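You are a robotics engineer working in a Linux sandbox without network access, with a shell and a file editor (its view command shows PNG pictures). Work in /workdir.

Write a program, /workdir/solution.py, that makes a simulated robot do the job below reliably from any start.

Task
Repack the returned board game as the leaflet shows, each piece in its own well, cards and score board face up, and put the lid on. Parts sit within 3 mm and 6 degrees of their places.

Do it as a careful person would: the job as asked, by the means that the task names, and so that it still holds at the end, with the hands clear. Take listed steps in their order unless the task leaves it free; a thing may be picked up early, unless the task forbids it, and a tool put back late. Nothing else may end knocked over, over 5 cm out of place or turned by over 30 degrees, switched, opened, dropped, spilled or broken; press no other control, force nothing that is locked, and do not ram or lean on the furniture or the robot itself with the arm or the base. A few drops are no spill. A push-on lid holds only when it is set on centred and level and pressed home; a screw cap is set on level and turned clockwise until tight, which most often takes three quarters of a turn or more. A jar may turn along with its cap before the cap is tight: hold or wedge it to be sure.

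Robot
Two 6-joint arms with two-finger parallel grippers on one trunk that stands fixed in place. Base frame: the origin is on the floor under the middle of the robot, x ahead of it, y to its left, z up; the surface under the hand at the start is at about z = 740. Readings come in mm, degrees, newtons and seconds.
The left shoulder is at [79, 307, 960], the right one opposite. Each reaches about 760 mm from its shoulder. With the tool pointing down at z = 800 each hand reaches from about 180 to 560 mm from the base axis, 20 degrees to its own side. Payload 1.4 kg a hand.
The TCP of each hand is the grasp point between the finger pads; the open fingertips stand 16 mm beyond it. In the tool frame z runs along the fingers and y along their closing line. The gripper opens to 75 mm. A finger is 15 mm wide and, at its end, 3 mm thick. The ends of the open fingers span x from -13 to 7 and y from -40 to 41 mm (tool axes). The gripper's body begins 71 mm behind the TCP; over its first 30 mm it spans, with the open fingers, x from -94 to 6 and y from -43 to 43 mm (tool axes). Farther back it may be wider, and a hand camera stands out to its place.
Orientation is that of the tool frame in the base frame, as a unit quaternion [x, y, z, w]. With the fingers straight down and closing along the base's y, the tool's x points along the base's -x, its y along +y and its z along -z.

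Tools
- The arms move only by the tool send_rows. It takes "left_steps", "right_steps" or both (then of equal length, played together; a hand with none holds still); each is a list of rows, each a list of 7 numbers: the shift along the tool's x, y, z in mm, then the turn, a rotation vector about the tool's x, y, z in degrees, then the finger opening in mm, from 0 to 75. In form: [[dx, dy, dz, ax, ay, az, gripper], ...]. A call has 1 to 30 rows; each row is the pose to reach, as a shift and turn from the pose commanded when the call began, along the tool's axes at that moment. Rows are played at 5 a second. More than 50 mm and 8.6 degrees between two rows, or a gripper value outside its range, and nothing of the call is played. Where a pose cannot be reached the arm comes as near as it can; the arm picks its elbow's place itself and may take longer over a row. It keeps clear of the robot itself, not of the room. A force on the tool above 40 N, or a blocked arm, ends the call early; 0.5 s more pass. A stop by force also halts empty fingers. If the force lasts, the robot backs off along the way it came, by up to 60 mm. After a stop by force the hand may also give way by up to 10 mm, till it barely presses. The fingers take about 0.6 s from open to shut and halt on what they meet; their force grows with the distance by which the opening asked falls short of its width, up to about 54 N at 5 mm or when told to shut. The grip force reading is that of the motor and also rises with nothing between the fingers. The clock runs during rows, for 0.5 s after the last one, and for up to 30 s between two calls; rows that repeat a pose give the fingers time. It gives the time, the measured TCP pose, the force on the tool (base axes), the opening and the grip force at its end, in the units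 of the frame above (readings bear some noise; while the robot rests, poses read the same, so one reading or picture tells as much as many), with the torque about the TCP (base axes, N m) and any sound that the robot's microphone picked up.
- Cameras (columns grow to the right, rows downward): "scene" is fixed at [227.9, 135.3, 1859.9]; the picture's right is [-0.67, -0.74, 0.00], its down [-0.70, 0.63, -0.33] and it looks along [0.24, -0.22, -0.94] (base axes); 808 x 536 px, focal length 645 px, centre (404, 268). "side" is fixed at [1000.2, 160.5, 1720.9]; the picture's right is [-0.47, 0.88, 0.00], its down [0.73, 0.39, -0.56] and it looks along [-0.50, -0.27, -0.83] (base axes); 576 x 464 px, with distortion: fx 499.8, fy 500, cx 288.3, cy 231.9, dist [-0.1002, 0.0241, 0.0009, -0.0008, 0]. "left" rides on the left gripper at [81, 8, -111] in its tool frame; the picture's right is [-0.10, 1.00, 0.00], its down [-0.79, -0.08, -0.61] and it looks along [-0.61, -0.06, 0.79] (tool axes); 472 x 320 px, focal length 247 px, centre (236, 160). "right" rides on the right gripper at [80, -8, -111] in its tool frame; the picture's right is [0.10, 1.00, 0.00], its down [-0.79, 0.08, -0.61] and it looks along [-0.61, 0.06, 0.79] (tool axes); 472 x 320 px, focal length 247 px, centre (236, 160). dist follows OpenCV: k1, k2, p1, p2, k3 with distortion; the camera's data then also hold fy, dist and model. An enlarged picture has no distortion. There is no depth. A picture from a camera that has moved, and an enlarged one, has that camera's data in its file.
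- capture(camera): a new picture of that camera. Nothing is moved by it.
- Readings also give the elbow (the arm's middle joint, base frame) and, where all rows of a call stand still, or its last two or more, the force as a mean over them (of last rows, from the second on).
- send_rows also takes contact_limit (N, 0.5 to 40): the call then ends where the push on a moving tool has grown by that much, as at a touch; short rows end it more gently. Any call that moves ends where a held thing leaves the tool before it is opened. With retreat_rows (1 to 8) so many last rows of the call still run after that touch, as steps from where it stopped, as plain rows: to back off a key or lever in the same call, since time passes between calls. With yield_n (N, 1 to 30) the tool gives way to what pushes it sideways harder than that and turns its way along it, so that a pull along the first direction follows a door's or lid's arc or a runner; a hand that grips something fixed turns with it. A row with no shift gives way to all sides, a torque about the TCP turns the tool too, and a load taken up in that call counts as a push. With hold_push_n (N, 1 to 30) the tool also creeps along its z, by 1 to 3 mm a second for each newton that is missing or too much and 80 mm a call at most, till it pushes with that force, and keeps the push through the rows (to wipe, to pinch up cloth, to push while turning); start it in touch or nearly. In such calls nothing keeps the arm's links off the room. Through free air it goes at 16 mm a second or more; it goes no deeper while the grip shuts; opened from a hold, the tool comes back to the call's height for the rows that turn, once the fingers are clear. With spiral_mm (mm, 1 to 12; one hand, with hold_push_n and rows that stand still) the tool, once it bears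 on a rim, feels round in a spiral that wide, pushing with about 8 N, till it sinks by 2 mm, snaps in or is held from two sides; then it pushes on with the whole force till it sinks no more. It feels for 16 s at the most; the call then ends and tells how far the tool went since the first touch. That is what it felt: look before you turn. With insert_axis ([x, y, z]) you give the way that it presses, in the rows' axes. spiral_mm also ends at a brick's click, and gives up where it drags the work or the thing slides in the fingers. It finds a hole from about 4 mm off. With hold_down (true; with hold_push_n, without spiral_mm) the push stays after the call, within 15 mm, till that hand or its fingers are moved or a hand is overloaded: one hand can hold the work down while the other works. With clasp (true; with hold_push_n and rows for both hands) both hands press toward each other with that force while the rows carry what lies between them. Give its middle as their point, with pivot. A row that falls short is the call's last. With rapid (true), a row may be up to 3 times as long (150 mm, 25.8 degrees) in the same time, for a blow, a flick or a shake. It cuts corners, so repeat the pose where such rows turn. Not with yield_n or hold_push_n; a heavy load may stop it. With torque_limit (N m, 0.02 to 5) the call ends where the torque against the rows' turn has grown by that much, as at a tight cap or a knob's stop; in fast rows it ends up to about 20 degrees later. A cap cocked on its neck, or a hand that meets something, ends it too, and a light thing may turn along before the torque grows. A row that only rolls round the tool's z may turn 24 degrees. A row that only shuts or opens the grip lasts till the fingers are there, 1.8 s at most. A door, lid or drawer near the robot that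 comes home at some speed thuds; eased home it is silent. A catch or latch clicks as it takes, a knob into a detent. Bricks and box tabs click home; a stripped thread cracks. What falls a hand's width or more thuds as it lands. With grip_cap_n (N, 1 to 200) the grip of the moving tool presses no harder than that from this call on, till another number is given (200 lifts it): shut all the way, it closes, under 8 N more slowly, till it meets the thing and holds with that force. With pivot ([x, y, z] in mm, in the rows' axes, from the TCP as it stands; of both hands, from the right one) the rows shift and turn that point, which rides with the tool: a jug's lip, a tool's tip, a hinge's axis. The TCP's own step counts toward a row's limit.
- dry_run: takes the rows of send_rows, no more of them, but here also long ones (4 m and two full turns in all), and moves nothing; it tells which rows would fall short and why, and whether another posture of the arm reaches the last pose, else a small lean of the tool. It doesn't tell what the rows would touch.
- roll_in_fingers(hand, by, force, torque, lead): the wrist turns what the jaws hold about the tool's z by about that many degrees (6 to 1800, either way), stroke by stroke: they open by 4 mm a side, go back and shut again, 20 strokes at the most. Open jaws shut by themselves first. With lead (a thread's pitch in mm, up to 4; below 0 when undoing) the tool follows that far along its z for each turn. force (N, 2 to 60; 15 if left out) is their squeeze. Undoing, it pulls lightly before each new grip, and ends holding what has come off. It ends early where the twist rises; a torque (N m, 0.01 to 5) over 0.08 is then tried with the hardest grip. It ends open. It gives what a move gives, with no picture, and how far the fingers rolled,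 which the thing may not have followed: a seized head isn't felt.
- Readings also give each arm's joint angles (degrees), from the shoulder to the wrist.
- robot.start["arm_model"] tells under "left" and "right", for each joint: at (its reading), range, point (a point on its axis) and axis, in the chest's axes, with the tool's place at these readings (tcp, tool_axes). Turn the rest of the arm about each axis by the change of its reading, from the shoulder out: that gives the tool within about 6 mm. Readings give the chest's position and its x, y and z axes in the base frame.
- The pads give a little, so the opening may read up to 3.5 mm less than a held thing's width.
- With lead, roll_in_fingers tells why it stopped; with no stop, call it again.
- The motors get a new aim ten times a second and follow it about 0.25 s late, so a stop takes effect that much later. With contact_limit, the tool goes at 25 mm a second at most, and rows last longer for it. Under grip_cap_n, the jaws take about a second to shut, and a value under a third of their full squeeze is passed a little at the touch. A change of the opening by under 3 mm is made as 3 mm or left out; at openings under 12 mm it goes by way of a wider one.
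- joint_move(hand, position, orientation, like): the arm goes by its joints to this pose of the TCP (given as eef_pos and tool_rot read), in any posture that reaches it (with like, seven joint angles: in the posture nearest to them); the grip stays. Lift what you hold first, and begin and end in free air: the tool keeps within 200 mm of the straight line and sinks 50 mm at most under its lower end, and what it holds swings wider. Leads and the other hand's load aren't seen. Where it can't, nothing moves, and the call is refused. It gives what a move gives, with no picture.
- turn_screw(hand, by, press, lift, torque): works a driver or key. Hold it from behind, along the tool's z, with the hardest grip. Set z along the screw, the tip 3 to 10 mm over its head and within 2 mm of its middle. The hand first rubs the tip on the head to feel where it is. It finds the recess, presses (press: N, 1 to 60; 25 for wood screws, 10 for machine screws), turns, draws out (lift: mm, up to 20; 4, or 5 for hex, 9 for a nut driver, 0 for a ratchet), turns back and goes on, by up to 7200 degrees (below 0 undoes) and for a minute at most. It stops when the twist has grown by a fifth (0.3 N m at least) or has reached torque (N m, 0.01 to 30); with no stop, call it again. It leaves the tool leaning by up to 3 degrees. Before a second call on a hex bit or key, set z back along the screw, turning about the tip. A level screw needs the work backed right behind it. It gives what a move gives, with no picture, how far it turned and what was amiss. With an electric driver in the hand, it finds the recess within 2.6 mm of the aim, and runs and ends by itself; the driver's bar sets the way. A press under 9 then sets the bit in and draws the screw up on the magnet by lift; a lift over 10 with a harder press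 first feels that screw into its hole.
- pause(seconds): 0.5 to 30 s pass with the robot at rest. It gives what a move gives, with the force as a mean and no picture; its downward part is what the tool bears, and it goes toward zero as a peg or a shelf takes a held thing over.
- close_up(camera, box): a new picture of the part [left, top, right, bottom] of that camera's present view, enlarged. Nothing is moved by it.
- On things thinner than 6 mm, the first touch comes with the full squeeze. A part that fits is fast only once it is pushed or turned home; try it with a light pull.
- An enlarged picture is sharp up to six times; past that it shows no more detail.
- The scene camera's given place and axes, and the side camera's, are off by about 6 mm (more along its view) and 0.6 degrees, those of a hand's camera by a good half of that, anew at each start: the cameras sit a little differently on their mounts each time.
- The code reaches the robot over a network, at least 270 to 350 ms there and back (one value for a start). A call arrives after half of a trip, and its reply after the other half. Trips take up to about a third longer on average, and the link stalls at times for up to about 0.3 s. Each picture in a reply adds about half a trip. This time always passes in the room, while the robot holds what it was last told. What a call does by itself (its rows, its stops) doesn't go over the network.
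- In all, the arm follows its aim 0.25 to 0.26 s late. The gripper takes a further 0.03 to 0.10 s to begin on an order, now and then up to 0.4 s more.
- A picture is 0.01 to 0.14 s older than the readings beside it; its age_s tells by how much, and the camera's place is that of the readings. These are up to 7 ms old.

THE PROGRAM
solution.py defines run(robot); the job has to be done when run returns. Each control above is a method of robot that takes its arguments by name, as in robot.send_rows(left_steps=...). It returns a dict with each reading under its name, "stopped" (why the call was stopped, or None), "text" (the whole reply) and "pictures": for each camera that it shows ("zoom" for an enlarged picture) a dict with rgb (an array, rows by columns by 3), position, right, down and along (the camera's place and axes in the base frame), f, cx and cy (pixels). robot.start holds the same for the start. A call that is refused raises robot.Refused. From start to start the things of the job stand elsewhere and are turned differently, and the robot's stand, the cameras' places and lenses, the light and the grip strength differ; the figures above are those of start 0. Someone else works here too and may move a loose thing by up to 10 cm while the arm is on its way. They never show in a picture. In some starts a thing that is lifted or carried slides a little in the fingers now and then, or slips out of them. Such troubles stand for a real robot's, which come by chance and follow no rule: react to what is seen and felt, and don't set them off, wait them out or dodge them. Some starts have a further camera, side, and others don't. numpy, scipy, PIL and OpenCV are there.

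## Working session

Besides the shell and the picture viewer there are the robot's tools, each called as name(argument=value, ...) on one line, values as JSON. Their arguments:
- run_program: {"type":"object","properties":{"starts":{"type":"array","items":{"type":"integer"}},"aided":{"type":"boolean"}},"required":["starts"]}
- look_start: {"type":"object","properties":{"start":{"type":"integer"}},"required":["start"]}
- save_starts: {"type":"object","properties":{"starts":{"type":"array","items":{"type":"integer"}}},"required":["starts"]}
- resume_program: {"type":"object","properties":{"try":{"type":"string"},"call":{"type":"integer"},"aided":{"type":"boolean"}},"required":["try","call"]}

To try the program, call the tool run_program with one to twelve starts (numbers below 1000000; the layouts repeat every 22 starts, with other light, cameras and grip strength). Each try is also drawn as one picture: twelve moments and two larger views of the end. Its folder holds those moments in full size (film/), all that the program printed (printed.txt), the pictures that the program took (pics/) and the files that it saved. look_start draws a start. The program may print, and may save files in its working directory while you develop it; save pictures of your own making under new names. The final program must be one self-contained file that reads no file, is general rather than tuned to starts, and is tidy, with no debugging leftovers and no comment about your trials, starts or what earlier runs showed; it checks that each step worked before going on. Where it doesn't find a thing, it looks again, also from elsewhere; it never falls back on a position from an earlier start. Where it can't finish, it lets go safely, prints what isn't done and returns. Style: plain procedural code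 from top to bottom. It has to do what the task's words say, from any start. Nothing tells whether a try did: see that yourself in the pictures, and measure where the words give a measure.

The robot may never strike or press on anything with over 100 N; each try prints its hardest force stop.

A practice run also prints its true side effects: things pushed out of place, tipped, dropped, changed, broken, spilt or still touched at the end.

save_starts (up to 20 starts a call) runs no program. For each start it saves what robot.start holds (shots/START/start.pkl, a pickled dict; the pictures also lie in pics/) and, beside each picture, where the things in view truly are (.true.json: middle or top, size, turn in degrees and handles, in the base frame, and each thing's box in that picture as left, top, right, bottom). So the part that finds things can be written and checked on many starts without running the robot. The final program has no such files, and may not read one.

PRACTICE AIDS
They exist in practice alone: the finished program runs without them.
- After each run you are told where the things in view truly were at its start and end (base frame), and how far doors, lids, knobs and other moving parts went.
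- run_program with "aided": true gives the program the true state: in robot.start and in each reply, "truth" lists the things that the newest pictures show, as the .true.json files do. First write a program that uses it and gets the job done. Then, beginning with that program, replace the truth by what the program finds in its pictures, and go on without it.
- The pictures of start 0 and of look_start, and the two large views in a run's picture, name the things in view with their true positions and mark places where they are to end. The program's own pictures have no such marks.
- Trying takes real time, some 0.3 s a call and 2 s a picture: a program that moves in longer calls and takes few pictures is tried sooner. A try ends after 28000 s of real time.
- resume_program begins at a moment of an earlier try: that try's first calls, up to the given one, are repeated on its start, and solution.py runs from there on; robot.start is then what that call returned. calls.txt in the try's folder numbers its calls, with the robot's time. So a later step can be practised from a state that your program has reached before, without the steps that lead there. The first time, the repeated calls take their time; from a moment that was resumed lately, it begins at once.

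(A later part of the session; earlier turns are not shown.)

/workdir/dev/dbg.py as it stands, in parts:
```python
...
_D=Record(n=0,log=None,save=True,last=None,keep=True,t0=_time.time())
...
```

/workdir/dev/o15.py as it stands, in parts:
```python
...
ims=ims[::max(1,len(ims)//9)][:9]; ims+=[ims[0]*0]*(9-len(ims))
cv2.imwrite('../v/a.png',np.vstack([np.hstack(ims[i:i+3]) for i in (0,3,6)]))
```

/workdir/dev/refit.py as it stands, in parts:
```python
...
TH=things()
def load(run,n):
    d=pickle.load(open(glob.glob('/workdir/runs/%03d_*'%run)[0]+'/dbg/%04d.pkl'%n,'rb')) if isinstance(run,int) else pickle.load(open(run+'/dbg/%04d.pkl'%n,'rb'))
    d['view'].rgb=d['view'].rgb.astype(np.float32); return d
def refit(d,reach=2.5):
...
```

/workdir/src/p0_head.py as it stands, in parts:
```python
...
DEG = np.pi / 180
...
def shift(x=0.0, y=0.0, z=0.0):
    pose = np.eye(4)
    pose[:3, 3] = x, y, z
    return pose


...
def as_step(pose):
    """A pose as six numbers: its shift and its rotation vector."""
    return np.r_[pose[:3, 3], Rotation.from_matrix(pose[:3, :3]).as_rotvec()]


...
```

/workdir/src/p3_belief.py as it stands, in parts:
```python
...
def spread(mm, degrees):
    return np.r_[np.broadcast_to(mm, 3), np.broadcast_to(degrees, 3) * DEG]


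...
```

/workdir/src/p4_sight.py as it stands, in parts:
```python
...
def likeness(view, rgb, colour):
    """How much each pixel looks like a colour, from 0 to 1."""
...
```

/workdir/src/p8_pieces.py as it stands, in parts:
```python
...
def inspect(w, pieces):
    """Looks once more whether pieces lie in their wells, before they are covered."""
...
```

View /workdir/v/a.png

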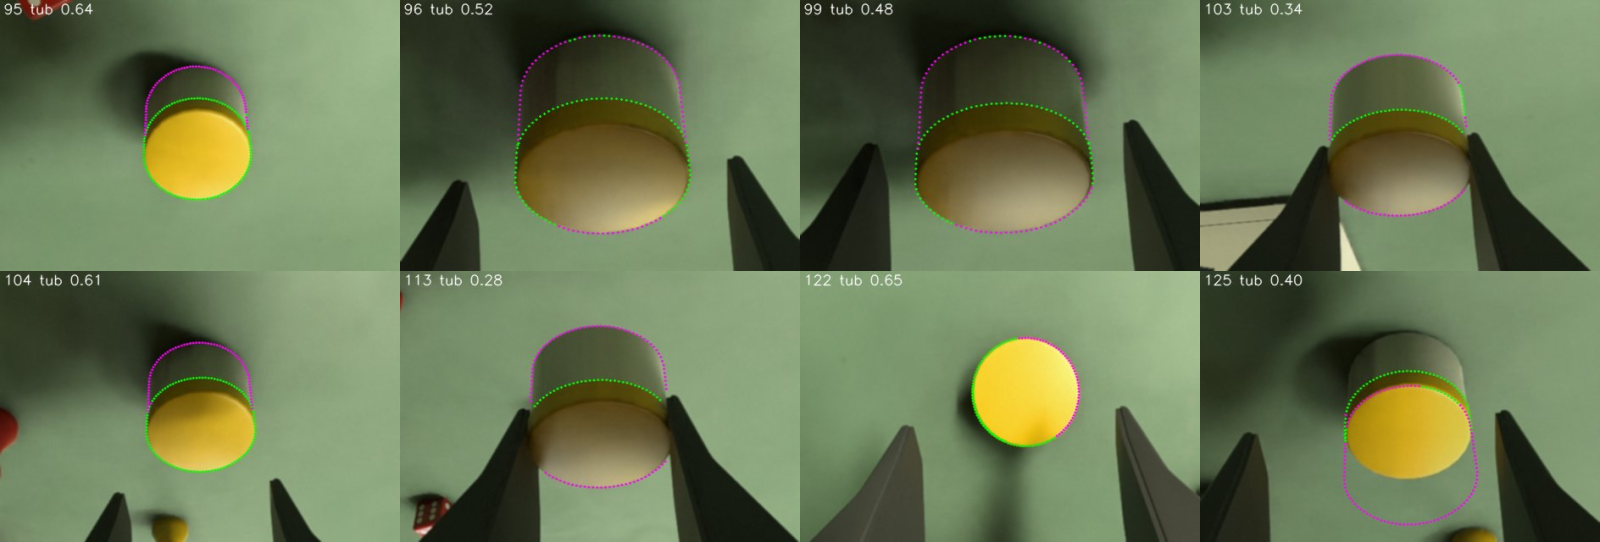

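```bash
cd /workdir; cat src/p4_sight.py; sed -n 55,72p src/p2_things.py; cat dev/refit.py
```

```text
# ---------------------------------------------------------------- pictures

# Hue and its tolerance in degrees, and the saturations between which a colour comes to count.
COLOURS = {"red": (-10, 22, 0.2, 0.4), "orange": (-58, 16, 0.15, 0.35), "yellow": (-85, 13, 0.3, 0.55),
           "tan": (-68, 24, 0.1, 0.22), "green": (-147, 22, 0.4, 0.56), "teal": (160, 26, 0.15, 0.3),
           "blue": (136, 24, 0.2, 0.4), "purple": (61, 32, 0.07, 0.2)}
MAT_FROM_WHITE = np.array([-0.21, -0.16])
# How red, green and blue change outwards across each kind of edge of the box.
BOX_CUES = np.array([[0.5, 0.5, 0], [-0.8, 0, 0.3], [-0.8, 0, 0.3], [0.7, 0.3, -0.6], [0.7, 0.3, -0.8]])


def chroma(rgb):
    logs = np.log(rgb + 8)
    return logs[..., ::2] - logs[..., 1:2]


def likeness(view, rgb, colour):
    """How much each pixel looks like a colour, from 0 to 1."""
    from_mat = chroma(rgb) - view.tint
    tone = from_mat + MAT_FROM_WHITE
    saturation, level = norm(tone, axis=-1), rgb[..., 1] / view.level
    if colour == "mat":
        # Shade may make it yellower.
        return ramp(np.hypot(from_mat[..., 0], np.maximum(from_mat[..., 1], 0.55 * from_mat[..., 1])), 0.2, 0.11)
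    if colour == "mint":
        pale = ramp(norm(tone - 1.4 * MAT_FROM_WHITE, axis=-1), 0.26, 0.18) * ramp(level, 1.1, 1.22)
        return np.maximum(pale, likeness(view, rgb, "green"))
    if colour == "white":
        return ramp(saturation, 0.24, 0.16) * ramp(level, 1.05, 1.3)
    if colour == "grey":
        return ramp(saturation, 0.22, 0.14) * ramp(level, 0.2, 0.35)
    if colour == "dark":
        return ramp(saturation, 0.4, 0.25) * ramp(level, 0.75, 0.55) * ramp(norm(from_mat, axis=-1), 0.08, 0.16)
    hue, tolerance, faint, clear = COLOURS[colour]
    off = np.abs(wrapped(np.arctan2(tone[..., 1], tone[..., 0]) - hue * DEG)) / DEG
    return ramp(saturation, faint, clear) * ramp(off, 1.4 * tolerance, 0.8 * tolerance)


def plain_view(picture):
    rgb = cv2.GaussianBlur(np.asarray(picture["rgb"], np.float32), (0, 0), 0.7)
    return Record(rgb=rgb, f=picture["f"], centre=np.array([picture["cx"], picture["cy"]]),
                  size=np.array(rgb.shape[1::-1]), joints=None)


def usual_tint(picture):
    """The commonest tint on the table: that of the mat, with the camera's own cast."""
    view, grid = plain_view(picture), np.meshgrid(np.arange(250, 700, 8), np.arange(-500, 500, 8), [TABLE])
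    pixels = project(view, carry(inv(picture_pose(picture)), np.stack(grid, -1).reshape(-1, 3)))
    rgb = sample(view, pixels[None])[0]
    tones = chroma(rgb[in_sight(view, pixels, [], 1) & (rgb[:, 1] > 50)])
    alike = norm(tones[::20, None] - tones, axis=2) < 0.08
    return np.median(tones[alike[alike.sum(1).argmax()]], 0)


def new_view(w, camera, picture):
    """A picture with the tint and the brightness of the mat in it, against which all colours are judged."""
    view = plain_view(picture)
    view.camera = camera
    if camera in HANDS:
        _rest = w.arms[camera].resting_at  #DBG
        joints = joints_for(camera, tool_in_picture(w.arms[camera], picture))
        if _rest is not None: dbg("  creep", (tool_at(camera, joints)[:3, 3] - _rest), np.linalg.solve(w.arms[camera].sums[:, :6], w.arms[camera].sums[:, 6])[3:])  #DBG
        view.joints = joints if np.isfinite(joints).all() else w.arms[camera].joints
        note_joints(w, camera, view.joints)
    if camera not in w.casts:
        w.casts[camera] = usual_tint(w.robot.start["pictures"][camera])
    view.tint, view.level, spots = w.casts[camera], 125.0, view.rgb[::4, ::4]
    mat = spots[(likeness(view, spots, "mat") > 0.33) & (spots[..., 1] > 50)]
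    if mat.size > 0.15 * spots.size:
        w.tints[camera] = np.median(chroma(mat), 0), np.median(mat[:, 1])
    view.tint, view.level = w.tints.get(camera, (view.tint, view.level))
    return view


def take_view(w, camera):
    return new_view(w, camera, w.robot.capture(camera=camera)["pictures"][camera])


def project(view, points):
    """Pixels of points given in the camera's frame."""
    return view.centre + view.f * points[..., :2] / np.maximum(points[..., 2:], 5)


def take_close_view(w, camera, points, margin):
    """An enlarged picture of the points and a margin in mm around them."""
    first = w.robot.start["pictures"][camera]
    size = np.array(first["rgb"].shape[1::-1])
    local = carry(inv(camera_belief(w, camera)[0]), points)
    pixels = project(Record(f=first["f"], centre=np.array([first["cx"], first["cy"]])), local)
    low, high = np.clip(pixels.min(0), 0, size), np.clip(pixels.max(0), 0, size)
    share = max(1 / 6, ((high - low + 2 * margin * first["f"] / max(local[:, 2].mean(), 50)) / size).max())
    if share > 0.85:
        return take_view(w, camera)
    corner = np.clip((low + high - share * size) / 2, 0, size * (1 - share))
    reply = w.robot.close_up(camera=camera, box=np.r_[corner, corner + share * size].tolist())
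    return new_view(w, camera, reply["pictures"]["zoom"])


def view_of(w, camera, thing, margin=8.0):
    return take_close_view(w, camera, carry(pose_of(w, thing), np.vstack([p for p, _ in thing.parts])), margin)


def sample(view, pixels):
    flat = (pixels.reshape(len(pixels), -1, 2) - 0.5).astype(np.float32)
    rgb = cv2.remap(view.rgb, flat, None, cv2.INTER_LINEAR, borderMode=cv2.BORDER_REPLICATE)
    return rgb.reshape(pixels.shape[:-1] + (3,))


def hull(pixels):
    """The indices of the corners of a convex outline, and the outward normals of its sides."""
    order = cv2.convexHull(pixels.astype(np.float32), returnPoints=False).ravel()
    sides = np.roll(pixels[order], -1, 0) - pixels[order]
    return order, sides[:, ::-1] * (1, -1) / (norm(sides, axis=1)[:, None] + 1e-9)


def outside(pixels, outline):
    """How far pixels lie outside the convex outline of other pixels; below 0 inside it."""
    order, normals = hull(outline)
    return (pixels @ normals.T - (outline[order] * normals).sum(1)).max(-1)


def hand_outlines(w, view):
    """The outlines of the hands and arms that may hide something in a picture."""
    to_camera = inv(camera_belief(w, view.camera)[0])
    outlines = []
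    for hand, arm in w.arms.items():
        if view.camera in (hand, "scene"):
            pieces = hand_pieces(arm.width)
            if hand != view.camera:
                links = inv(tool_at(hand, arm.joints)) @ link_poses(hand, arm.joints)
                pieces += [block(140, 120, 220) + (-56, 0, -210), block(100, 40, 40) + (50, 0, -118),
                           carry(links[1], block(80, 100, 330) + (0, 0, 132)),
                           carry(links[2], block(320, 80, 90) + (122, 0, 50))]
            outlines += [project(view, carry(to_camera @ tool_pose(w, hand), piece)) for piece in pieces]
    return outlines


def in_sight(view, pixels, outlines, margin):
    free = ((pixels > margin) & (pixels < view.size - margin)).all(-1)
    for outline in outlines:
        free &= outside(pixels, outline) > margin
    return free


def solids_of(w, things):
    """The blocks that make up things, as pairs of a pose and half sizes."""
    return [(pose @ shift(*middle), half) for thing in things if thing.found
            for pose in [pose_of(w, thing)] for middle, half in thing.solids]


def blocked(points, eye, solids):
    """Which points are hidden from an eye by solids."""
    hidden = np.zeros(len(points), bool)
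    for pose, half in solids:
        local = carry(inv(pose), np.vstack([points, eye]))
        ray = local[-1] - local[:-1] + 1e-9
        a, b = (0.2 - half - local[:-1]) / ray, (half - 0.2 - local[:-1]) / ray
        enter, leave = np.minimum(a, b).max(1), np.maximum(a, b).min(1)
        hidden |= (leave > np.maximum(enter, 0)) & (enter < 1)
    return hidden


# ---------------------------------------------------------------- matching coloured shapes

def match(w, view, thing, poses, reach, facing=False, from_above=False, ground="mat"):
    """Slides a thing's coloured shape over a picture, level or facing the camera, by up to reach.

    The poses share one place. Gives the best few pairs of a score from 0 to 1 and a pose.
    """
    camera = camera_belief(w, view.camera)[0]
    plane = shift(*poses[0][:3, 3])
    if facing:
        plane[:3, :3] = camera[:3, :3]
    else:
        plane[2, 3] = extent(thing, poses[0])[1][2] - thing.size.min() / 5
    eye = np.array([0, 0, 1e5]) if from_above else (inv(plane) @ camera)[:3, 3]
    cell = np.sqrt(thing.size[:2].prod()) / (9 if from_above else 24)
    cell = min(cell, 6.0 if from_above else 2.5)
    marks = [(points, colour) for points, colour in thing.marks if np.ptp(points, axis=0).max() > 3 * cell]
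    # Much else is grey, so a grey part tells only against the mat, and with the coloured part beside it.
    pale = any(colour == "grey" for _, colour in thing.parts)
    colours = [colour for colour in dict.fromkeys(colour for _, colour in thing.parts + marks)
               if colour and not (pale and colour == "grey" and ground != "mat")]
    shapes = []
    for pose in poses:
        parts = sorted(thing.parts, key=lambda part: -norm(carry(pose, part[0]).mean(0) - camera[:3, 3]))
        local = [(carry(inv(plane) @ pose, points), colour) for points, colour in parts + marks]
        shapes.append([((eye + (p - eye) * eye[2] / (eye[2] - p[:, 2:]))[:, :2] / cell, colour) for p, colour in local])
    gap, ring = (1.5, 3.5) if from_above else (1, 5)
    half = int(min(max(np.abs(p).max() for shape in shapes for p, _ in shape), 120) + ring + 1)
    moves = (np.broadcast_to(reach, 2) / cell).astype(int) + 1
    grid = np.meshgrid(*[np.arange(-half - m, half + m + 1) * cell for m in moves], [0.0])
    points = carry(inv(camera) @ plane, np.stack(grid, -1)[:, :, 0])
    pixels = project(view, points)
    seen = in_sight(view, pixels, hand_outlines(w, view), 1) & (points[..., 2] > 20)
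    if from_above:
        rgb = sample(view, pixels)
        view = Record(tint=view.tint, level=cv2.medianBlur(rgb[..., 1].astype(np.uint8), 41) + 1.0)
    else:
        blur = 0.4 * cell * view.f / norm(eye)
        rgb = sample(Record(rgb=cv2.GaussianBlur(view.rgb, (0, 0), blur)), pixels)
    glare = 0.5 * likeness(view, rgb, "white")
    layers = [likeness(view, rgb, colour) for colour in colours]
    backdrop = (1 - np.max(layers, 0)) * (likeness(view, rgb, "mat") if ground == "mat" else 1)
    layers = [np.maximum(layer, glare) for layer in layers]

    def total(layer, mask):
        return cv2.matchTemplate((layer * seen).astype(np.float32), mask.astype(np.float32), cv2.TM_CCORR)

    scores = []
    for shape in shapes:
        labels = np.zeros((2 * half + 1, 2 * half + 1), np.uint8)
        for outline, colour in shape:
            corners = cv2.convexHull(np.round((outline + half) * 16).astype(np.int32))
            if colour:
                cv2.fillConvexPoly(labels, corners, 1 + colours.index(colour) if colour in colours else 255, shift=4)
            else:
                labels[(cv2.fillConvexPoly(labels * 0, corners, 1, shift=4) > 0) & (labels == 0)] = 255
        body = (labels > 0) & (labels < 255)
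        distance = cv2.distanceTransform((labels == 0).astype(np.uint8), cv2.DIST_L2, 3)
        rim = (distance > gap) & (distance <= ring)
        inner = sum(total(layer, labels == 1 + k) for k, layer in enumerate(layers))
        if pale:
            area = np.maximum(total(1, labels == 1), 0.5 * np.sum(labels == 1))
            inner *= ramp((total(layers[0], labels == 1) + 2) / (area + 2), 0, 0.4)
        scores.append(inner / np.maximum(total(1, body), 0.4 * body.sum() + 1)
                      * total(backdrop, rim) / np.maximum(total(1, rim), 0.3 * rim.sum()))
    best, which = np.max(scores, 0), np.argmax(scores, 0)
    matches = []
    for _ in range(4):
        row, column = np.unravel_index(best.argmax(), best.shape)
        move = plane[:3, :2] @ (np.array([column, row]) - moves) * cell
        matches.append((float(best[row, column]), shift(*move) @ poses[which[row, column]]))
        cv2.circle(best, (int(column), int(row)), int(thing.size[:2].min() / cell), 0, -1)
    return matches


# ---------------------------------------------------------------- fitting edges

def shows_top(view, pose, pixels_per_mm=2):
    """Whether a picture shows the print on a thing's top clearly."""
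    distance = norm(pose[:3, 3])
    return view.f > pixels_per_mm * distance and -pose[:3, 2] @ pose[:3, 3] > 0.45 * distance


def outline_points(view, thing, pose):
    """Points on a thing's outline in its own frame, their outward normals in the picture, and their parts."""
    outlines = [project(view, carry(pose, points)) for points, _ in thing.parts + thing.lines]
    sharp = shows_top(view, pose, 2 if thing.size.max() < 100 else 0.8)
    if thing.die:
        # Glare may wash the pips out.
        rgb = sample(view, project(view, carry(pose, BETWEEN_PIPS))[None])
        sharp = sharp and (likeness(view, rgb, "red") + likeness(view, rgb, "mat")).mean() > 0.3
    spacing = max(2.0, 0.06 * np.sqrt(thing.size[:2].prod()) * view.f / max(norm(pose[:3, 3]), 120) / 2)
    found = []
    for k, ((points, colour), outline) in enumerate(zip(thing.parts + thing.lines * int(sharp), outlines)):
        if colour is None:
            continue
        order, normals = hull(outline)
        ahead = np.roll(order, -1)
        ends = np.r_[0, np.cumsum(norm(outline[ahead] - outline[order], axis=1))]
        places = np.interp(np.linspace(0, ends[-1], int(np.clip(ends[-1] / spacing, 8, 500)), endpoint=False) + 0.5,
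                           ends, np.arange(len(ends)))
        side = np.minimum(places.astype(int), len(order) - 1)
        samples = points[order[side]] + (places - side)[:, None] * (points[ahead[side]] - points[order[side]])
        pixels, keep = project(view, carry(pose, samples)), np.ones(len(samples), bool)
        if thing.die and thing.holder and len(thing.lines) > 3 and sharp:
            keep &= samples[:, 2] > 6
        for j, (other, other_colour) in enumerate(thing.parts):
            nearer = norm(carry(pose, other).mean(0)) < norm(carry(pose, points).mean(0))
            if j != k < len(thing.parts) and (nearer or other_colour == colour):
                keep &= outside(pixels, outlines[j]) > -0.3
        found.append((samples[keep], normals[side[keep]], np.full(keep.sum(), k)))
    return [np.concatenate(column) for column in zip(*found)]


def box_points(view, box, pose):
    """The same for the edges of the box that stand out from where it is seen, with their kinds."""
    eye, points, out, kinds = inv(pose)[:3, 3], box.edges[:, :3], box.edges[:, 3:], box.kinds
    facing = ((eye - points) * out).sum(1) > 0
    keep = np.where((kinds == 1) | (kinds == 3), ~facing, facing | (kinds == 0))
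    behind = points + (points - eye) * ((BOX_TOP - INSERT_TOP) / max(eye[2] - BOX_TOP, 1))
    keep &= (kinds != 2) | (np.abs(behind[:, :2]) < (BOX_X - 4, BOX_Y - 4)).all(1)
    keep &= ~blocked(points, eye, [(shift(*middle), half) for middle, half in box.solids])
    points, out = points[keep], out[keep]
    pixels = project(view, carry(pose, points))
    along = project(view, carry(pose, points + 0.5 * np.cross((0, 0, 1), out))) - pixels
    normals = along[:, ::-1] * (1, -1) / (norm(along, axis=1)[:, None] + 1e-9)
    normals *= np.sign(((project(view, carry(pose, points + 0.5 * out)) - pixels) * normals).sum(1))[:, None]
    return points, normals, kinds[keep]


def edge_offsets(view, thing, pixels, normals, kinds, reach):
    """How far along its normal each point's edge lies, and how clear that edge is, from 0 to 1."""
    places = np.arange(-reach - 3, reach + 3.01, 0.5)
    line = pixels[:, None] + places[:, None] * normals[:, None]
    across = (normals[:, ::-1] * (1, -1))[:, None]
    profile = sum(sample(view, line + k * across) for k in (-1, 0, 1)) / 3
    inner, outer = profile[:, 4:-8] + 12, profile[:, 8:-4] + 12
    change, places = 2 * (outer - inner) / (outer + inner), places[6:-6]
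    if thing.name == "box":
        strength = (change * BOX_CUES[kinds][:, None]).sum(-1)
    else:
        colours = np.array([colour for _, colour in thing.parts + thing.lines])[kinds]
        own, printed = np.zeros(profile.shape[:2]), colours == "white"
        for colour in set(colours):
            own[colours == colour] = likeness(view, profile[colours == colour], colour)
        for colour in {colour for _, colour in thing.marks} | ({"white"} if thing.name else set()):
            own = np.maximum(own, 0.6 * likeness(view, profile, colour))
        gate = np.clip(own[:, :-12] - own[:, 12:], 0, 1)
        strength = norm(change - 0.6 * change.mean(-1, keepdims=True), axis=-1) * (0.2 + 0.8 * gate)
        within, beyond = inner.min(-1), outer.min(-1)
        whiteness = ramp(within / inner.max(-1), 0.35, 0.6)
        strength[printed] = (2 * (within - beyond) / (within + beyond) * whiteness)[printed]
    rows = np.arange(len(pixels))
    rank = np.minimum(strength, 0.3 + 0.2 * strength) * np.exp(-0.5 * (places / reach) ** 2)
    at = np.clip(rank.argmax(1), 1, len(places) - 2)
    clear = ramp(strength[rows, at], 0.04, 0.18)
    slope = ((outer - inner) * (change / (outer + inner))[rows, at][:, None]).sum(-1)
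    for _ in range(4):
        at = np.clip(at - 1 + np.argmax([slope[rows, at + k] for k in (-1, 0, 1)], 0), 1, len(places) - 2)
    before, peak, after = (slope[rows, at + k] for k in (-1, 0, 1))
    crest = np.clip(0.5 * (before - after) / np.minimum(before - 2 * peak + after, -1e-9), -1, 1)
    return places[at] + 0.5 * crest, clear


def fit(w, view, thing, start=None, reach=2.5, need=0.45, surprise=np.inf):
    """Fits a thing's edges to a picture, looking up to reach mm aside, and gives the share that fits.

    The filter learns from it if that share is as large as needed. A fit that lies more spreads from what
    was expected than the surprise allows counts as none. The thing's support is the number of points that fit.
    """
    camera, by_camera = camera_belief(w, view.camera)
    world, by_thing = belief(w, thing.name, thing.holder)
    expected = inv(camera) @ world
    slope = by_thing - adjoint(inv(expected)) @ by_camera
    prior = slope @ w.cov @ slope.T + np.diag(spread(0.08, 0.05) ** 2)
    pose = expected if start is None else inv(camera) @ start
    scale = view.f / max(norm(pose[:3, 3]), 120)
    outlines = hand_outlines(w, view) if thing.name else []
    solids = solids_of(w, [other for other in w.things if other is not thing and thing.name])
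    tolerance, stride = max(1.0, 0.3 * scale), max(1.0, scale / 4)
    for pixels_aside in np.geomspace(max(reach * scale, 4), max(0.6 * scale, 2.5), 5):
        points, normals, kinds = (box_points if thing.name == "box" else outline_points)(view, thing, pose)
        local = carry(pose, points)
        pixels = project(view, local)
        keep = in_sight(view, pixels, outlines, max(3, scale)) & (local[:, 2] > 20)
        keep &= ~blocked(carry(camera, local), camera[:3, 3], solids)
        if thing.name == "lid":
            # Its lower edge does not show against the walls of the box, which have the same colour.
            walls = solids_of(w, [w.box])[1:]
            keep &= (points[:, 2] > 1 - LID_SIZE[2] / 2) | ~blocked(carry(camera, 2 * local), camera[:3, 3], walls)
        if keep.sum() < 12:
            thing.support = 0
            return 0.0
        points, normals, pixels, kinds = points[keep], normals[keep], pixels[keep], kinds[keep]
        offsets, clear = edge_offsets(view, thing, pixels, normals * stride, kinds, pixels_aside / stride)
        targets, bias = (pixels * normals).sum(1) + offsets * stride, 0
        for _ in range(3):
            local = carry(pose, points)
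            errors = targets - (project(view, local) * normals).sum(1)
            pull = np.c_[normals, -(normals * local[:, :2]).sum(1) / local[:, 2]] * view.f / local[:, 2:] @ pose[:3, :3]
            rows = np.c_[pull, np.cross(points, pull)]
            weights = clear / (1 + (4 * (errors - bias) / pixels_aside) ** 2)
            weights = weights * min(1, 40 / len(points)) / (0.4 * tolerance) ** 2
            # Glare and blur shift all edges of one kind alike, so such a shift says little about the pose.
            members = (kinds[:, None] == np.arange(kinds.max() + 1)) * weights[:, None]
            means = (members / (members.sum(0) + (0.4 * tolerance) ** -2)).T
            bias, telling = (means @ errors)[kinds], (rows - (means @ rows)[kinds]).T * weights
            information, away = telling @ rows, as_step(inv(expected) @ pose)
            pose = pose @ as_pose(np.linalg.solve(information + inv(prior), telling @ errors - inv(prior) @ away))
    errors -= bias
    step = as_step(inv(expected) @ pose)
    thing.support = np.sum((np.abs(errors) < tolerance) & (clear > 0.3)) * (step @ inv(prior) @ step < surprise ** 2)
    share = thing.support / len(points)
    dbg_fit(w, view, thing, locals())  #DBG
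    if share >= need:
        learn(w, slope, prior, step, information)
    return share


def new_cards(colour, x):
    return new_thing(colour + " card pack", (66, 45, 18), [(block(66, 45, 18, 0.8), colour)], seat=shift(x, 32, 23),
                     lines=[(block(60.2, 39.2, 3.6, 1.8) * (1, 1, 0) + (0, 0, 9), "white")],
                     turns=turn(Z, around(2)), grips=grips(5, [(0, 45), (90, 66)]))


def new_tub():
    parts = [(lathe([(18, 5.6), (18, 11.8), (16.8, 13)]), "yellow"),
             (lathe([(17, -13), (17.8, -12), (17.8, 5.6)]), "grey")]
    from_below = [(UPSIDE_DOWN @ pose, width) for pose, width in grips(7, [(0, 36)], (0, 30, 55))]
    return new_thing("tub", (36, 36, 26), parts, seat=shift(78, 32, 19), turns=EVERY_WAY,
                     rests=[shift(z=13), raised(LYING, 18), raised(UPSIDE_DOWN, 13)],
                     grips=grips(9.5, [(0, 36)]) + lying_grips(2, 36, (66, 90, 114, 135)) + from_below)


def new_timer():
    caps = [(lathe([(11, 28 * s), (11, 34.3 * s), (10.3, 35 * s)]), "mint") for s in (1, -1)]
    sideways = lying_grips(0, 21, (70, 80, 90, 100, 110, 122, 134, 144))
import sys,pickle,glob; sys.path[:0]=['/workdir','/workdir/dev']
import solution as S; from solution import *
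S._D.save=False
def things():
    b=new_box(); P=new_pieces(); b.edges,b.kinds=box_edges(P); return {t.name:t for t in [b,new_lid()]+P}
TH=things()
def load(run,n):
    d=pickle.load(open(glob.glob('/workdir/runs/%03d_*'%run)[0]+'/dbg/%04d.pkl'%n,'rb')) if isinstance(run,int) else pickle.load(open(run+'/dbg/%04d.pkl'%n,'rb'))
    d['view'].rgb=d['view'].rgb.astype(np.float32); return d
def refit(d,reach=2.5):
    t=TH[d['name']]
    S.camera_belief=lambda w,c:(d['camera'],np.zeros((6,6)))
    S.belief=lambda w,n,h:(d['camera']@d['expected'],np.eye(6))
    S.hand_outlines=lambda w,v:d['outlines']; S.solids_of=lambda w,x:d['solids']
    w=Record(cov=d['prior']-np.diag(spread(.08,.05)**2),things=[],arms={},value={})
    s=S.fit(w,d['view'],t,reach=reach,need=2)
    return s,S._D.last,S._D.im
```

```bash
cd /workdir; ls runs/092_start201/dbg | head -5; ls runs/*/dbg -d | wc -l; ls runs/092_*/dbg/*.pkl | wc -l; ls runs/0[78]*/dbg/*.pkl | wc -l; sed -n 1,200p dev/dbg.py | grep -n "def dbg_fit" -A32; ls dev
```

```text
0001.jpg
0001.pkl
0002.jpg
0002.pkl
0003.jpg
77
5772
26836
7:def dbg_fit(w,view,thing,L):
8-    if L['need']==np.inf and _D.save: return
9-    _D.n+=1; _D.last=L
10-    st=as_step(inv(L['expected'])@L['pose']); R=L['world'][:3,:3]
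11-    dbg('  fit',_D.n,view.camera,thing.name,'f%d n%d share %.2f'%(view.f,len(L['points']),L['share']),'step',R@st[:3],R@st[3:]/DEG,'chi %.1f'%np.sqrt(st@inv(L['prior'])@st),'' if L['share']>=L['need'] else 'REJECT')
12-    im=np.clip(view.rgb[...,::-1],0,255).astype(np.uint8).copy()
13-    for u,e,c in zip(project(view,carry(L['pose'],L['points'])),L['errors'],L['clear']):
14-        cv2.circle(im,(int(u[0]*4-2),int(u[1]*4-2)),3,(0,255,0) if abs(e)<L['tolerance'] and c>.3 else (255,0,255),-1,cv2.LINE_AA,2)
15-    cv2.putText(im,'%d %s %.2f'%(_D.n,thing.name,L['share']),(4,16),0,.55,(255,255,255),1,cv2.LINE_AA)
16-    _D.im=im
17-    if _D.save:
18-        _os.makedirs('dbg',exist_ok=True); cv2.imwrite('dbg/%04d.jpg'%_D.n,im,[1,85])
19-        if _D.keep: _pickle.dump(dict(view=Record(**{**view.__dict__,'rgb':np.round(view.rgb).astype(np.uint8)}),name=thing.name,pose=L['pose'],expected=L['expected'],prior=L['prior'],outlines=L['outlines'],camera=L['camera'],solids=L['solids'],share=L['share'],held=thing.holder,width={h:a.width for h,a in w.arms.items()},mount=w.value.get(view.camera)),open('dbg/%04d.pkl'%_D.n,'wb'))
20-def dbg_play(w,paths,reply):
21-    for h in paths:
22-        e=as_step(inv(w.arms[h].command)@read_pose(reply,h))
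23-        bad=reply['stopped'] or [k for k in reply if 'out of reach' in k]
24-        if bad or norm(reply[h+'_wrist_force'])>14: dbg('  play',h,'t=%.0f'%reply['clock'],'err',w.arms[h].command[:3,:3]@e[:3],'F',reply[h+'_wrist_force'],bad or '')
25-    _D.clock=reply['clock']
26-    if _D.save:
27-        with open('joints.txt','a') as f:
28-            for h in paths: print(_D.calls,h,len(paths[h]),*np.round(commanded_joints(w,h)/DEG,3),*np.round(w.arms[h].joints/DEG,3),*reply[h+'_wrist_force'],*np.round(tool_pose(w,h)[:3,3],2),file=f)
29-def dbg_state(w):
30-    for h in HANDS: dbg(h,'off',w.value[h+' offset']/DEG,'base',as_step(shift(*-shoulder(h))@w.value[h+' base'])/spread(1,1),'mount',w.value[h][:3,3],'given',w.arms[h].mount[:3,3],np.linalg.solve(w.arms[h].sums[:,:6],w.arms[h].sums[:,6])[3:])
31-    for t in w.things: dbg('   ',t.name,t.found and (pose_of(w,t)[:3,3],round(yaw_of(pose_of(w,t))/DEG,1),round(pose_of(w,t)[2,2],2)),'packed' if t.packed else '')
32-    dbg('leaflet',w.leaflet and (w.leaflet[0][:3,3],yaw_of(w.leaflet[0])/DEG,w.leaflet[1]))
33-
34-_D.resume=None
35-class _Count:
36-    def __init__(s,robot):
37-        s._r=robot; s._n=0; s.start=robot.start; s.Refused=robot.Refused
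38-        if _D.resume: s._n=_D.resume[1]; s.start=_pickle.load(open(_D.resume[0]+'/state/start.pkl','rb'))
39-        _os.makedirs('state',exist_ok=True); _pickle.dump({k:v for k,v in s.start.items()},open('state/start.pkl','wb'))
__pycache__
base.py
bias.py
boxviews.pkl
build.py
cams.py
dbg.py
e.py
exp.py
exp_clasp.py
exp_die.py
exp_fric.py
exp_pull.py
f.sh
fake.py
far.py
fit1.pkl
fr.py
fr2.py
fr3.py
geo1.py
h18.py
jt.py
kin0.py
kin1.pkl
lay.py
layouts.pkl
leaf.py
leaflets.pkl
lk.py
log.sh
looks.py
m.sh
mont.py
o1.py
o10.py
o11.py
o12.py
o13.py
o14.py
o15.py
o2.py
o3.py
o4.py
o5.py
o6.py
o7.py
o8.py
o9.py
parks.py
parks2.py
pic.py
plot.py
r1.py
r2.py
r3.py
r4.py
refit.py
rep.py
run_a.py
run_b.py
seat.py
st.py
stop.py
sweep.py
t1.py
t2.py
t3.py
t4.py
t5.py
t6.py
t7.py
tab.py
tint.py
tint2.py
tints.pkl
truecam.pkl
truecam.py
tt.py
vis0.py
x.py
y.py
```

```bash
cd /workdir/dev; cat > o16.py <<'E'
import sys,inspect,re
from refit import *
import collections
S.dbg=lambda *a:None
def fast(w,view,thing,L): S._D.last=L; S._D.im=None
S.dbg_fit=fast
src=inspect.getsource(S.edge_offsets)
old="        gate = np.clip(own[:, :-12] - own[:, 12:], 0, 1)\n"
V={'old':src,
 'mat':src.replace(old,old+"        mat = likeness(view, profile, 'mat')\n        gate = np.maximum(gate, 0.6 * (mat[:, 12:] - mat[:, :-12]))\n"),
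 'mat+g':src.replace(old,old+"        mat = likeness(view, profile, 'mat')\n        gate = np.maximum(gate, 0.6 * (mat[:, 12:] - mat[:, :-12]))\n        gate[colours == 'grey'] = np.maximum(gate, 0.4 * mat[:, 12:])[colours == 'grey']\n")}
F={}
for k,s in V.items():
    exec(s,S.__dict__); F[k]=S.edge_offsets
res=collections.defaultdict(list)
files=sorted(glob.glob('/workdir/runs/092_*/dbg/*.pkl'))
rng=np.random.default_rng(0)
for f in files:
    d=pickle.load(open(f,'rb'))
    if d['name'] in (None,'box'): continue
    if d['name']!='tub' and rng.random()>0.25: continue
    d['view'].rgb=d['view'].rgb.astype(np.float32)
    t=TH[d['name']]; t.holder=d['held']
    row={}
    e0=d['expected']; a=rng.uniform(0,6.28)
    for k in V:
        S.edge_offsets=F[k]
        d['expected']=e0
        s,L,_=refit(d); p=L['pose']
        d['expected']=shift(12*np.cos(a),12*np.sin(a),0)@d['pose']
        s2,L,_=refit(d)
        row[k]=(s,p,s2)
    res[d['name'].split()[-1]+(' held' if d['held'] else '')].append((f,row))
pickle.dump(dict(res),open('o16.pkl','wb'))
for n,rs in sorted(res.items()):
    print(n,len(rs))
    for k in V:
        s=np.array([r[k][0] for _,r in rs]); s2=np.array([r[k][2] for _,r in rs])
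        dd=np.array([as_step(inv(r['old'][1])@r[k][1]) for _,r in rs])
        print('   %-6s share p5 %.2f p25 %.2f med %.2f | false med %.2f p95 %.2f | d mm p50 %.2f p95 %.2f deg p95 %.2f'%(k,*np.percentile(s,[5,25,50]),*np.percentile(s2,[50,95]),*np.percentile(norm(dd[:,:3],axis=1),[50,95]),np.percentile(norm(dd[:,3:],axis=1)/DEG,95)))
E
time python o16.py
```

```text
Traceback (most recent call last):
  File "/workdir/dev/o16.py", line 7, in <module>
    src=inspect.getsource(S.edge_offsets)
        ^^^^^^^^^^^^^^^^^
AttributeError: 'function' object has no attribute 'getsource'

real	0m0.455s
user	0m0.533s
sys	0m0.067s
```

```bash
cd /workdir/dev; sed -i 's/^import sys,inspect,re/import sys,re/; s/^import collections/import collections, inspect as _i/; s/inspect.getsource/_i.getsource/' o16.py; time python o16.py
```

```text
Traceback (most recent call last):
  File "/workdir/dev/o16.py", line 29, in <module>
    s,L,_=refit(d); p=L['pose']
          ~~~~~^^^
  File "/workdir/dev/refit.py", line 16, in refit
    s=S.fit(w,d['view'],t,reach=reach,need=2)
  File "/workdir/solution.py", line 937, in fit
    walls = solids_of(w, [w.box])[1:]
                          ^^^^^
AttributeError: 'types.SimpleNamespace' object has no attribute 'box'

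real	0m12.521s
user	0m12.564s
sys	0m0.088s
```

```bash
cd /workdir/dev; sed -i "s/things=\[\],arms={},value={})/things=[],arms={},value={},box=None)/" refit.py; time python o16.py
```

```text
board 29
   old    share p5 0.92 p25 0.96 med 1.00 | false med 0.36 p95 0.95 | d mm p50 0.00 p95 0.00 deg p95 0.00
   mat    share p5 0.92 p25 0.96 med 1.00 | false med 0.46 p95 0.95 | d mm p50 0.00 p95 0.00 deg p95 0.00
   mat+g  share p5 0.92 p25 0.96 med 1.00 | false med 0.46 p95 0.95 | d mm p50 0.00 p95 0.00 deg p95 0.00
board held 36
   old    share p5 0.95 p25 0.97 med 0.99 | false med 0.39 p95 0.97 | d mm p50 0.00 p95 0.00 deg p95 0.00
   mat    share p5 0.95 p25 0.97 med 0.99 | false med 0.40 p95 0.97 | d mm p50 0.00 p95 0.01 deg p95 0.01
   mat+g  share p5 0.95 p25 0.97 med 0.99 | false med 0.40 p95 0.97 | d mm p50 0.00 p95 0.01 deg p95 0.01
die 43
   old    share p5 0.73 p25 0.92 med 0.97 | false med 0.12 p95 0.36 | d mm p50 0.00 p95 0.00 deg p95 0.00
   mat    share p5 0.78 p25 0.94 med 0.99 | false med 0.14 p95 0.40 | d mm p50 0.00 p95 0.12 deg p95 0.11
   mat+g  share p5 0.78 p25 0.94 med 0.99 | false med 0.14 p95 0.40 | d mm p50 0.00 p95 0.12 deg p95 0.11
die held 57
   old    share p5 0.61 p25 0.78 med 0.95 | false med 0.12 p95 0.24 | d mm p50 0.00 p95 0.00 deg p95 0.00
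   mat    share p5 0.63 p25 0.87 med 0.99 | false med 0.14 p95 0.24 | d mm p50 0.00 p95 0.13 deg p95 0.21
   mat+g  share p5 0.63 p25 0.87 med 0.99 | false med 0.14 p95 0.24 | d mm p50 0.00 p95 0.13 deg p95 0.21
lid 412
   old    share p5 0.35 p25 0.56 med 0.76 | false med 0.22 p95 0.65 | d mm p50 0.00 p95 0.00 deg p95 0.00
   mat    share p5 0.35 p25 0.64 med 0.85 | false med 0.24 p95 0.66 | d mm p50 0.02 p95 0.39 deg p95 0.29
   mat+g  share p5 0.35 p25 0.64 med 0.85 | false med 0.24 p95 0.66 | d mm p50 0.02 p95 0.39 deg p95 0.29
pack 70
   old    share p5 0.20 p25 0.87 med 0.94 | false med 0.22 p95 0.50 | d mm p50 0.00 p95 0.00 deg p95 0.00
   mat    share p5 0.20 p25 0.87 med 0.95 | false med 0.22 p95 0.50 | d mm p50 0.00 p95 0.66 deg p95 0.13
   mat+g  share p5 0.20 p25 0.87 med 0.95 | false med 0.22 p95 0.50 | d mm p50 0.00 p95 0.66 deg p95 0.13
pack held 53
   old    share p5 0.75 p25 0.91 med 0.97 | false med 0.24 p95 0.47 | d mm p50 0.00 p95 0.00 deg p95 0.00
   mat    share p5 0.75 p25 0.92 med 0.97 | false med 0.22 p95 0.47 | d mm p50 0.00 p95 0.01 deg p95 0.04
   mat+g  share p5 0.75 p25 0.92 med 0.97 | false med 0.22 p95 0.47 | d mm p50 0.00 p95 0.01 deg p95 0.04
pawn 78
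   old    share p5 0.84 p25 0.91 med 0.97 | false med 0.05 p95 0.22 | d mm p50 0.00 p95 0.00 deg p95 0.00
   mat    share p5 0.84 p25 0.93 med 0.97 | false med 0.06 p95 0.20 | d mm p50 0.00 p95 0.01 deg p95 0.01
   mat+g  share p5 0.84 p25 0.93 med 0.97 | false med 0.06 p95 0.20 | d mm p50 0.00 p95 0.01 deg p95 0.01
pawn held 100
   old    share p5 0.76 p25 0.91 med 0.96 | false med 0.06 p95 0.25 | d mm p50 0.00 p95 0.00 deg p95 0.00
   mat    share p5 0.76 p25 0.92 med 0.96 | false med 0.06 p95 0.24 | d mm p50 0.00 p95 0.19 deg p95 0.18
   mat+g  share p5 0.76 p25 0.92 med 0.96 | false med 0.06 p95 0.24 | d mm p50 0.00 p95 0.19 deg p95 0.18
timer 39
   old    share p5 0.73 p25 0.80 med 0.84 | false med 0.03 p95 0.31 | d mm p50 0.00 p95 0.00 deg p95 0.00
   mat    share p5 0.74 p25 0.80 med 0.83 | false med 0.03 p95 0.32 | d mm p50 0.00 p95 0.02 deg p95 0.01
   mat+g  share p5 0.74 p25 0.80 med 0.83 | false med 0.03 p95 0.32 | d mm p50 0.00 p95 0.02 deg p95 0.01
timer held 36
   old    share p5 0.76 p25 0.86 med 0.92 | false med 0.06 p95 0.27 | d mm p50 0.00 p95 0.00 deg p95 0.00
   mat    share p5 0.73 p25 0.87 med 0.92 | false med 0.08 p95 0.27 | d mm p50 0.00 p95 0.08 deg p95 0.16
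   mat+g  share p5 0.73 p25 0.87 med 0.92 | false med 0.08 p95 0.27 | d mm p50 0.00 p95 0.08 deg p95 0.16
tub 138
   old    share p5 0.40 p25 0.65 med 0.86 | false med 0.03 p95 0.81 | d mm p50 0.00 p95 0.00 deg p95 0.00
   mat    share p5 0.58 p25 0.76 med 0.89 | false med 0.03 p95 0.75 | d mm p50 0.02 p95 0.23 deg p95 0.11
   mat+g  share p5 0.74 p25 0.83 med 0.92 | false med 0.03 p95 0.79 | d mm p50 0.04 p95 0.24 deg p95 0.12
tub held 105
   old    share p5 0.46 p25 0.69 med 0.77 | false med 0.03 p95 0.18 | d mm p50 0.00 p95 0.00 deg p95 0.00
   mat    share p5 0.56 p25 0.70 med 0.79 | false med 0.03 p95 0.19 | d mm p50 0.00 p95 0.22 deg p95 0.22
   mat+g  share p5 0.64 p25 0.72 med 0.80 | false med 0.03 p95 0.19 | d mm p50 0.01 p95 0.39 deg p95 0.34
real	3m12.573s
user	3m7.753s
sys	0m2.011s
```

```bash
cd /workdir/dev; cat > o17.py <<'E'
exec(open('o16.py').read().split("res=collections")[0].replace("S.dbg_fit=fast",""))
res=pickle.load(open('o16.pkl','rb'))
rows=[(norm(as_step(inv(r['old'][1])@r['mat+g'][1])/spread(1,1)),f,n,r) for n,rs in res.items() for f,r in rs if r['mat+g'][0]>0.45]
rows.sort(key=lambda x:-x[0])
ims=[]
for dd,f,n,r in rows[:10]:
    print(round(dd,2),f[-28:],n,round(r['old'][0],2),round(r['mat+g'][0],2),np.round(as_step(inv(r['old'][1])@r['mat+g'][1])/spread(1,1),2))
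    d=pickle.load(open(f,'rb')); d['view'].rgb=d['view'].rgb.astype(np.float32); TH[d['name']].holder=d['held']
    for k in ('old','mat+g'):
        S.edge_offsets=F[k]; ims.append(cv2.resize(refit(d)[2],(400,271)))
cv2.imwrite('../v/a.png',np.vstack([np.hstack(ims[i:i+4]) for i in range(0,20,4)]))
E
python o17.py
```

```text
6.82 ns/092_start208/dbg/0360.pkl lid 0.95 0.81 [ 1.3   0.51 -6.06 -0.58 -2.72 -0.28]
6.64 ns/092_start201/dbg/0042.pkl pack 0.71 0.61 [-1.27  0.33  3.81 -0.77  5.2  -0.31]
3.93 ns/092_start206/dbg/0148.pkl die held 0.8 0.98 [-0.26 -3.37 -0.28  0.05  0.14  1.98]
3.45 ns/092_start201/dbg/0112.pkl tub held 0.28 0.72 [-2.12  0.32  2.35  0.23 -1.31 -0.  ]
2.15 ns/092_start211/dbg/0383.pkl lid 0.69 0.71 [ 0.28  2.02 -0.29 -0.53 -0.13 -0.31]
1.66 ns/092_start205/dbg/0108.pkl tub held 0.74 0.81 [ 0.05  1.15  1.13 -0.36  0.07  0.01]
1.54 ns/092_start209/dbg/0148.pkl timer held 0.79 0.67 [ 0.01 -0.75 -0.33 -1.06  0.75  0.04]
1.0 ns/092_start207/dbg/0084.pkl tub held 0.63 0.72 [-0.6   0.17  0.47 -0.19 -0.6   0.  ]
0.99 ns/092_start205/dbg/0109.pkl tub held 0.75 0.81 [ 0.04  0.66  0.71 -0.23  0.    0.01]
0.72 ns/092_start201/dbg/0447.pkl lid 0.85 0.87 [-0.31 -0.07  0.16 -0.38 -0.48 -0.1 ]
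```

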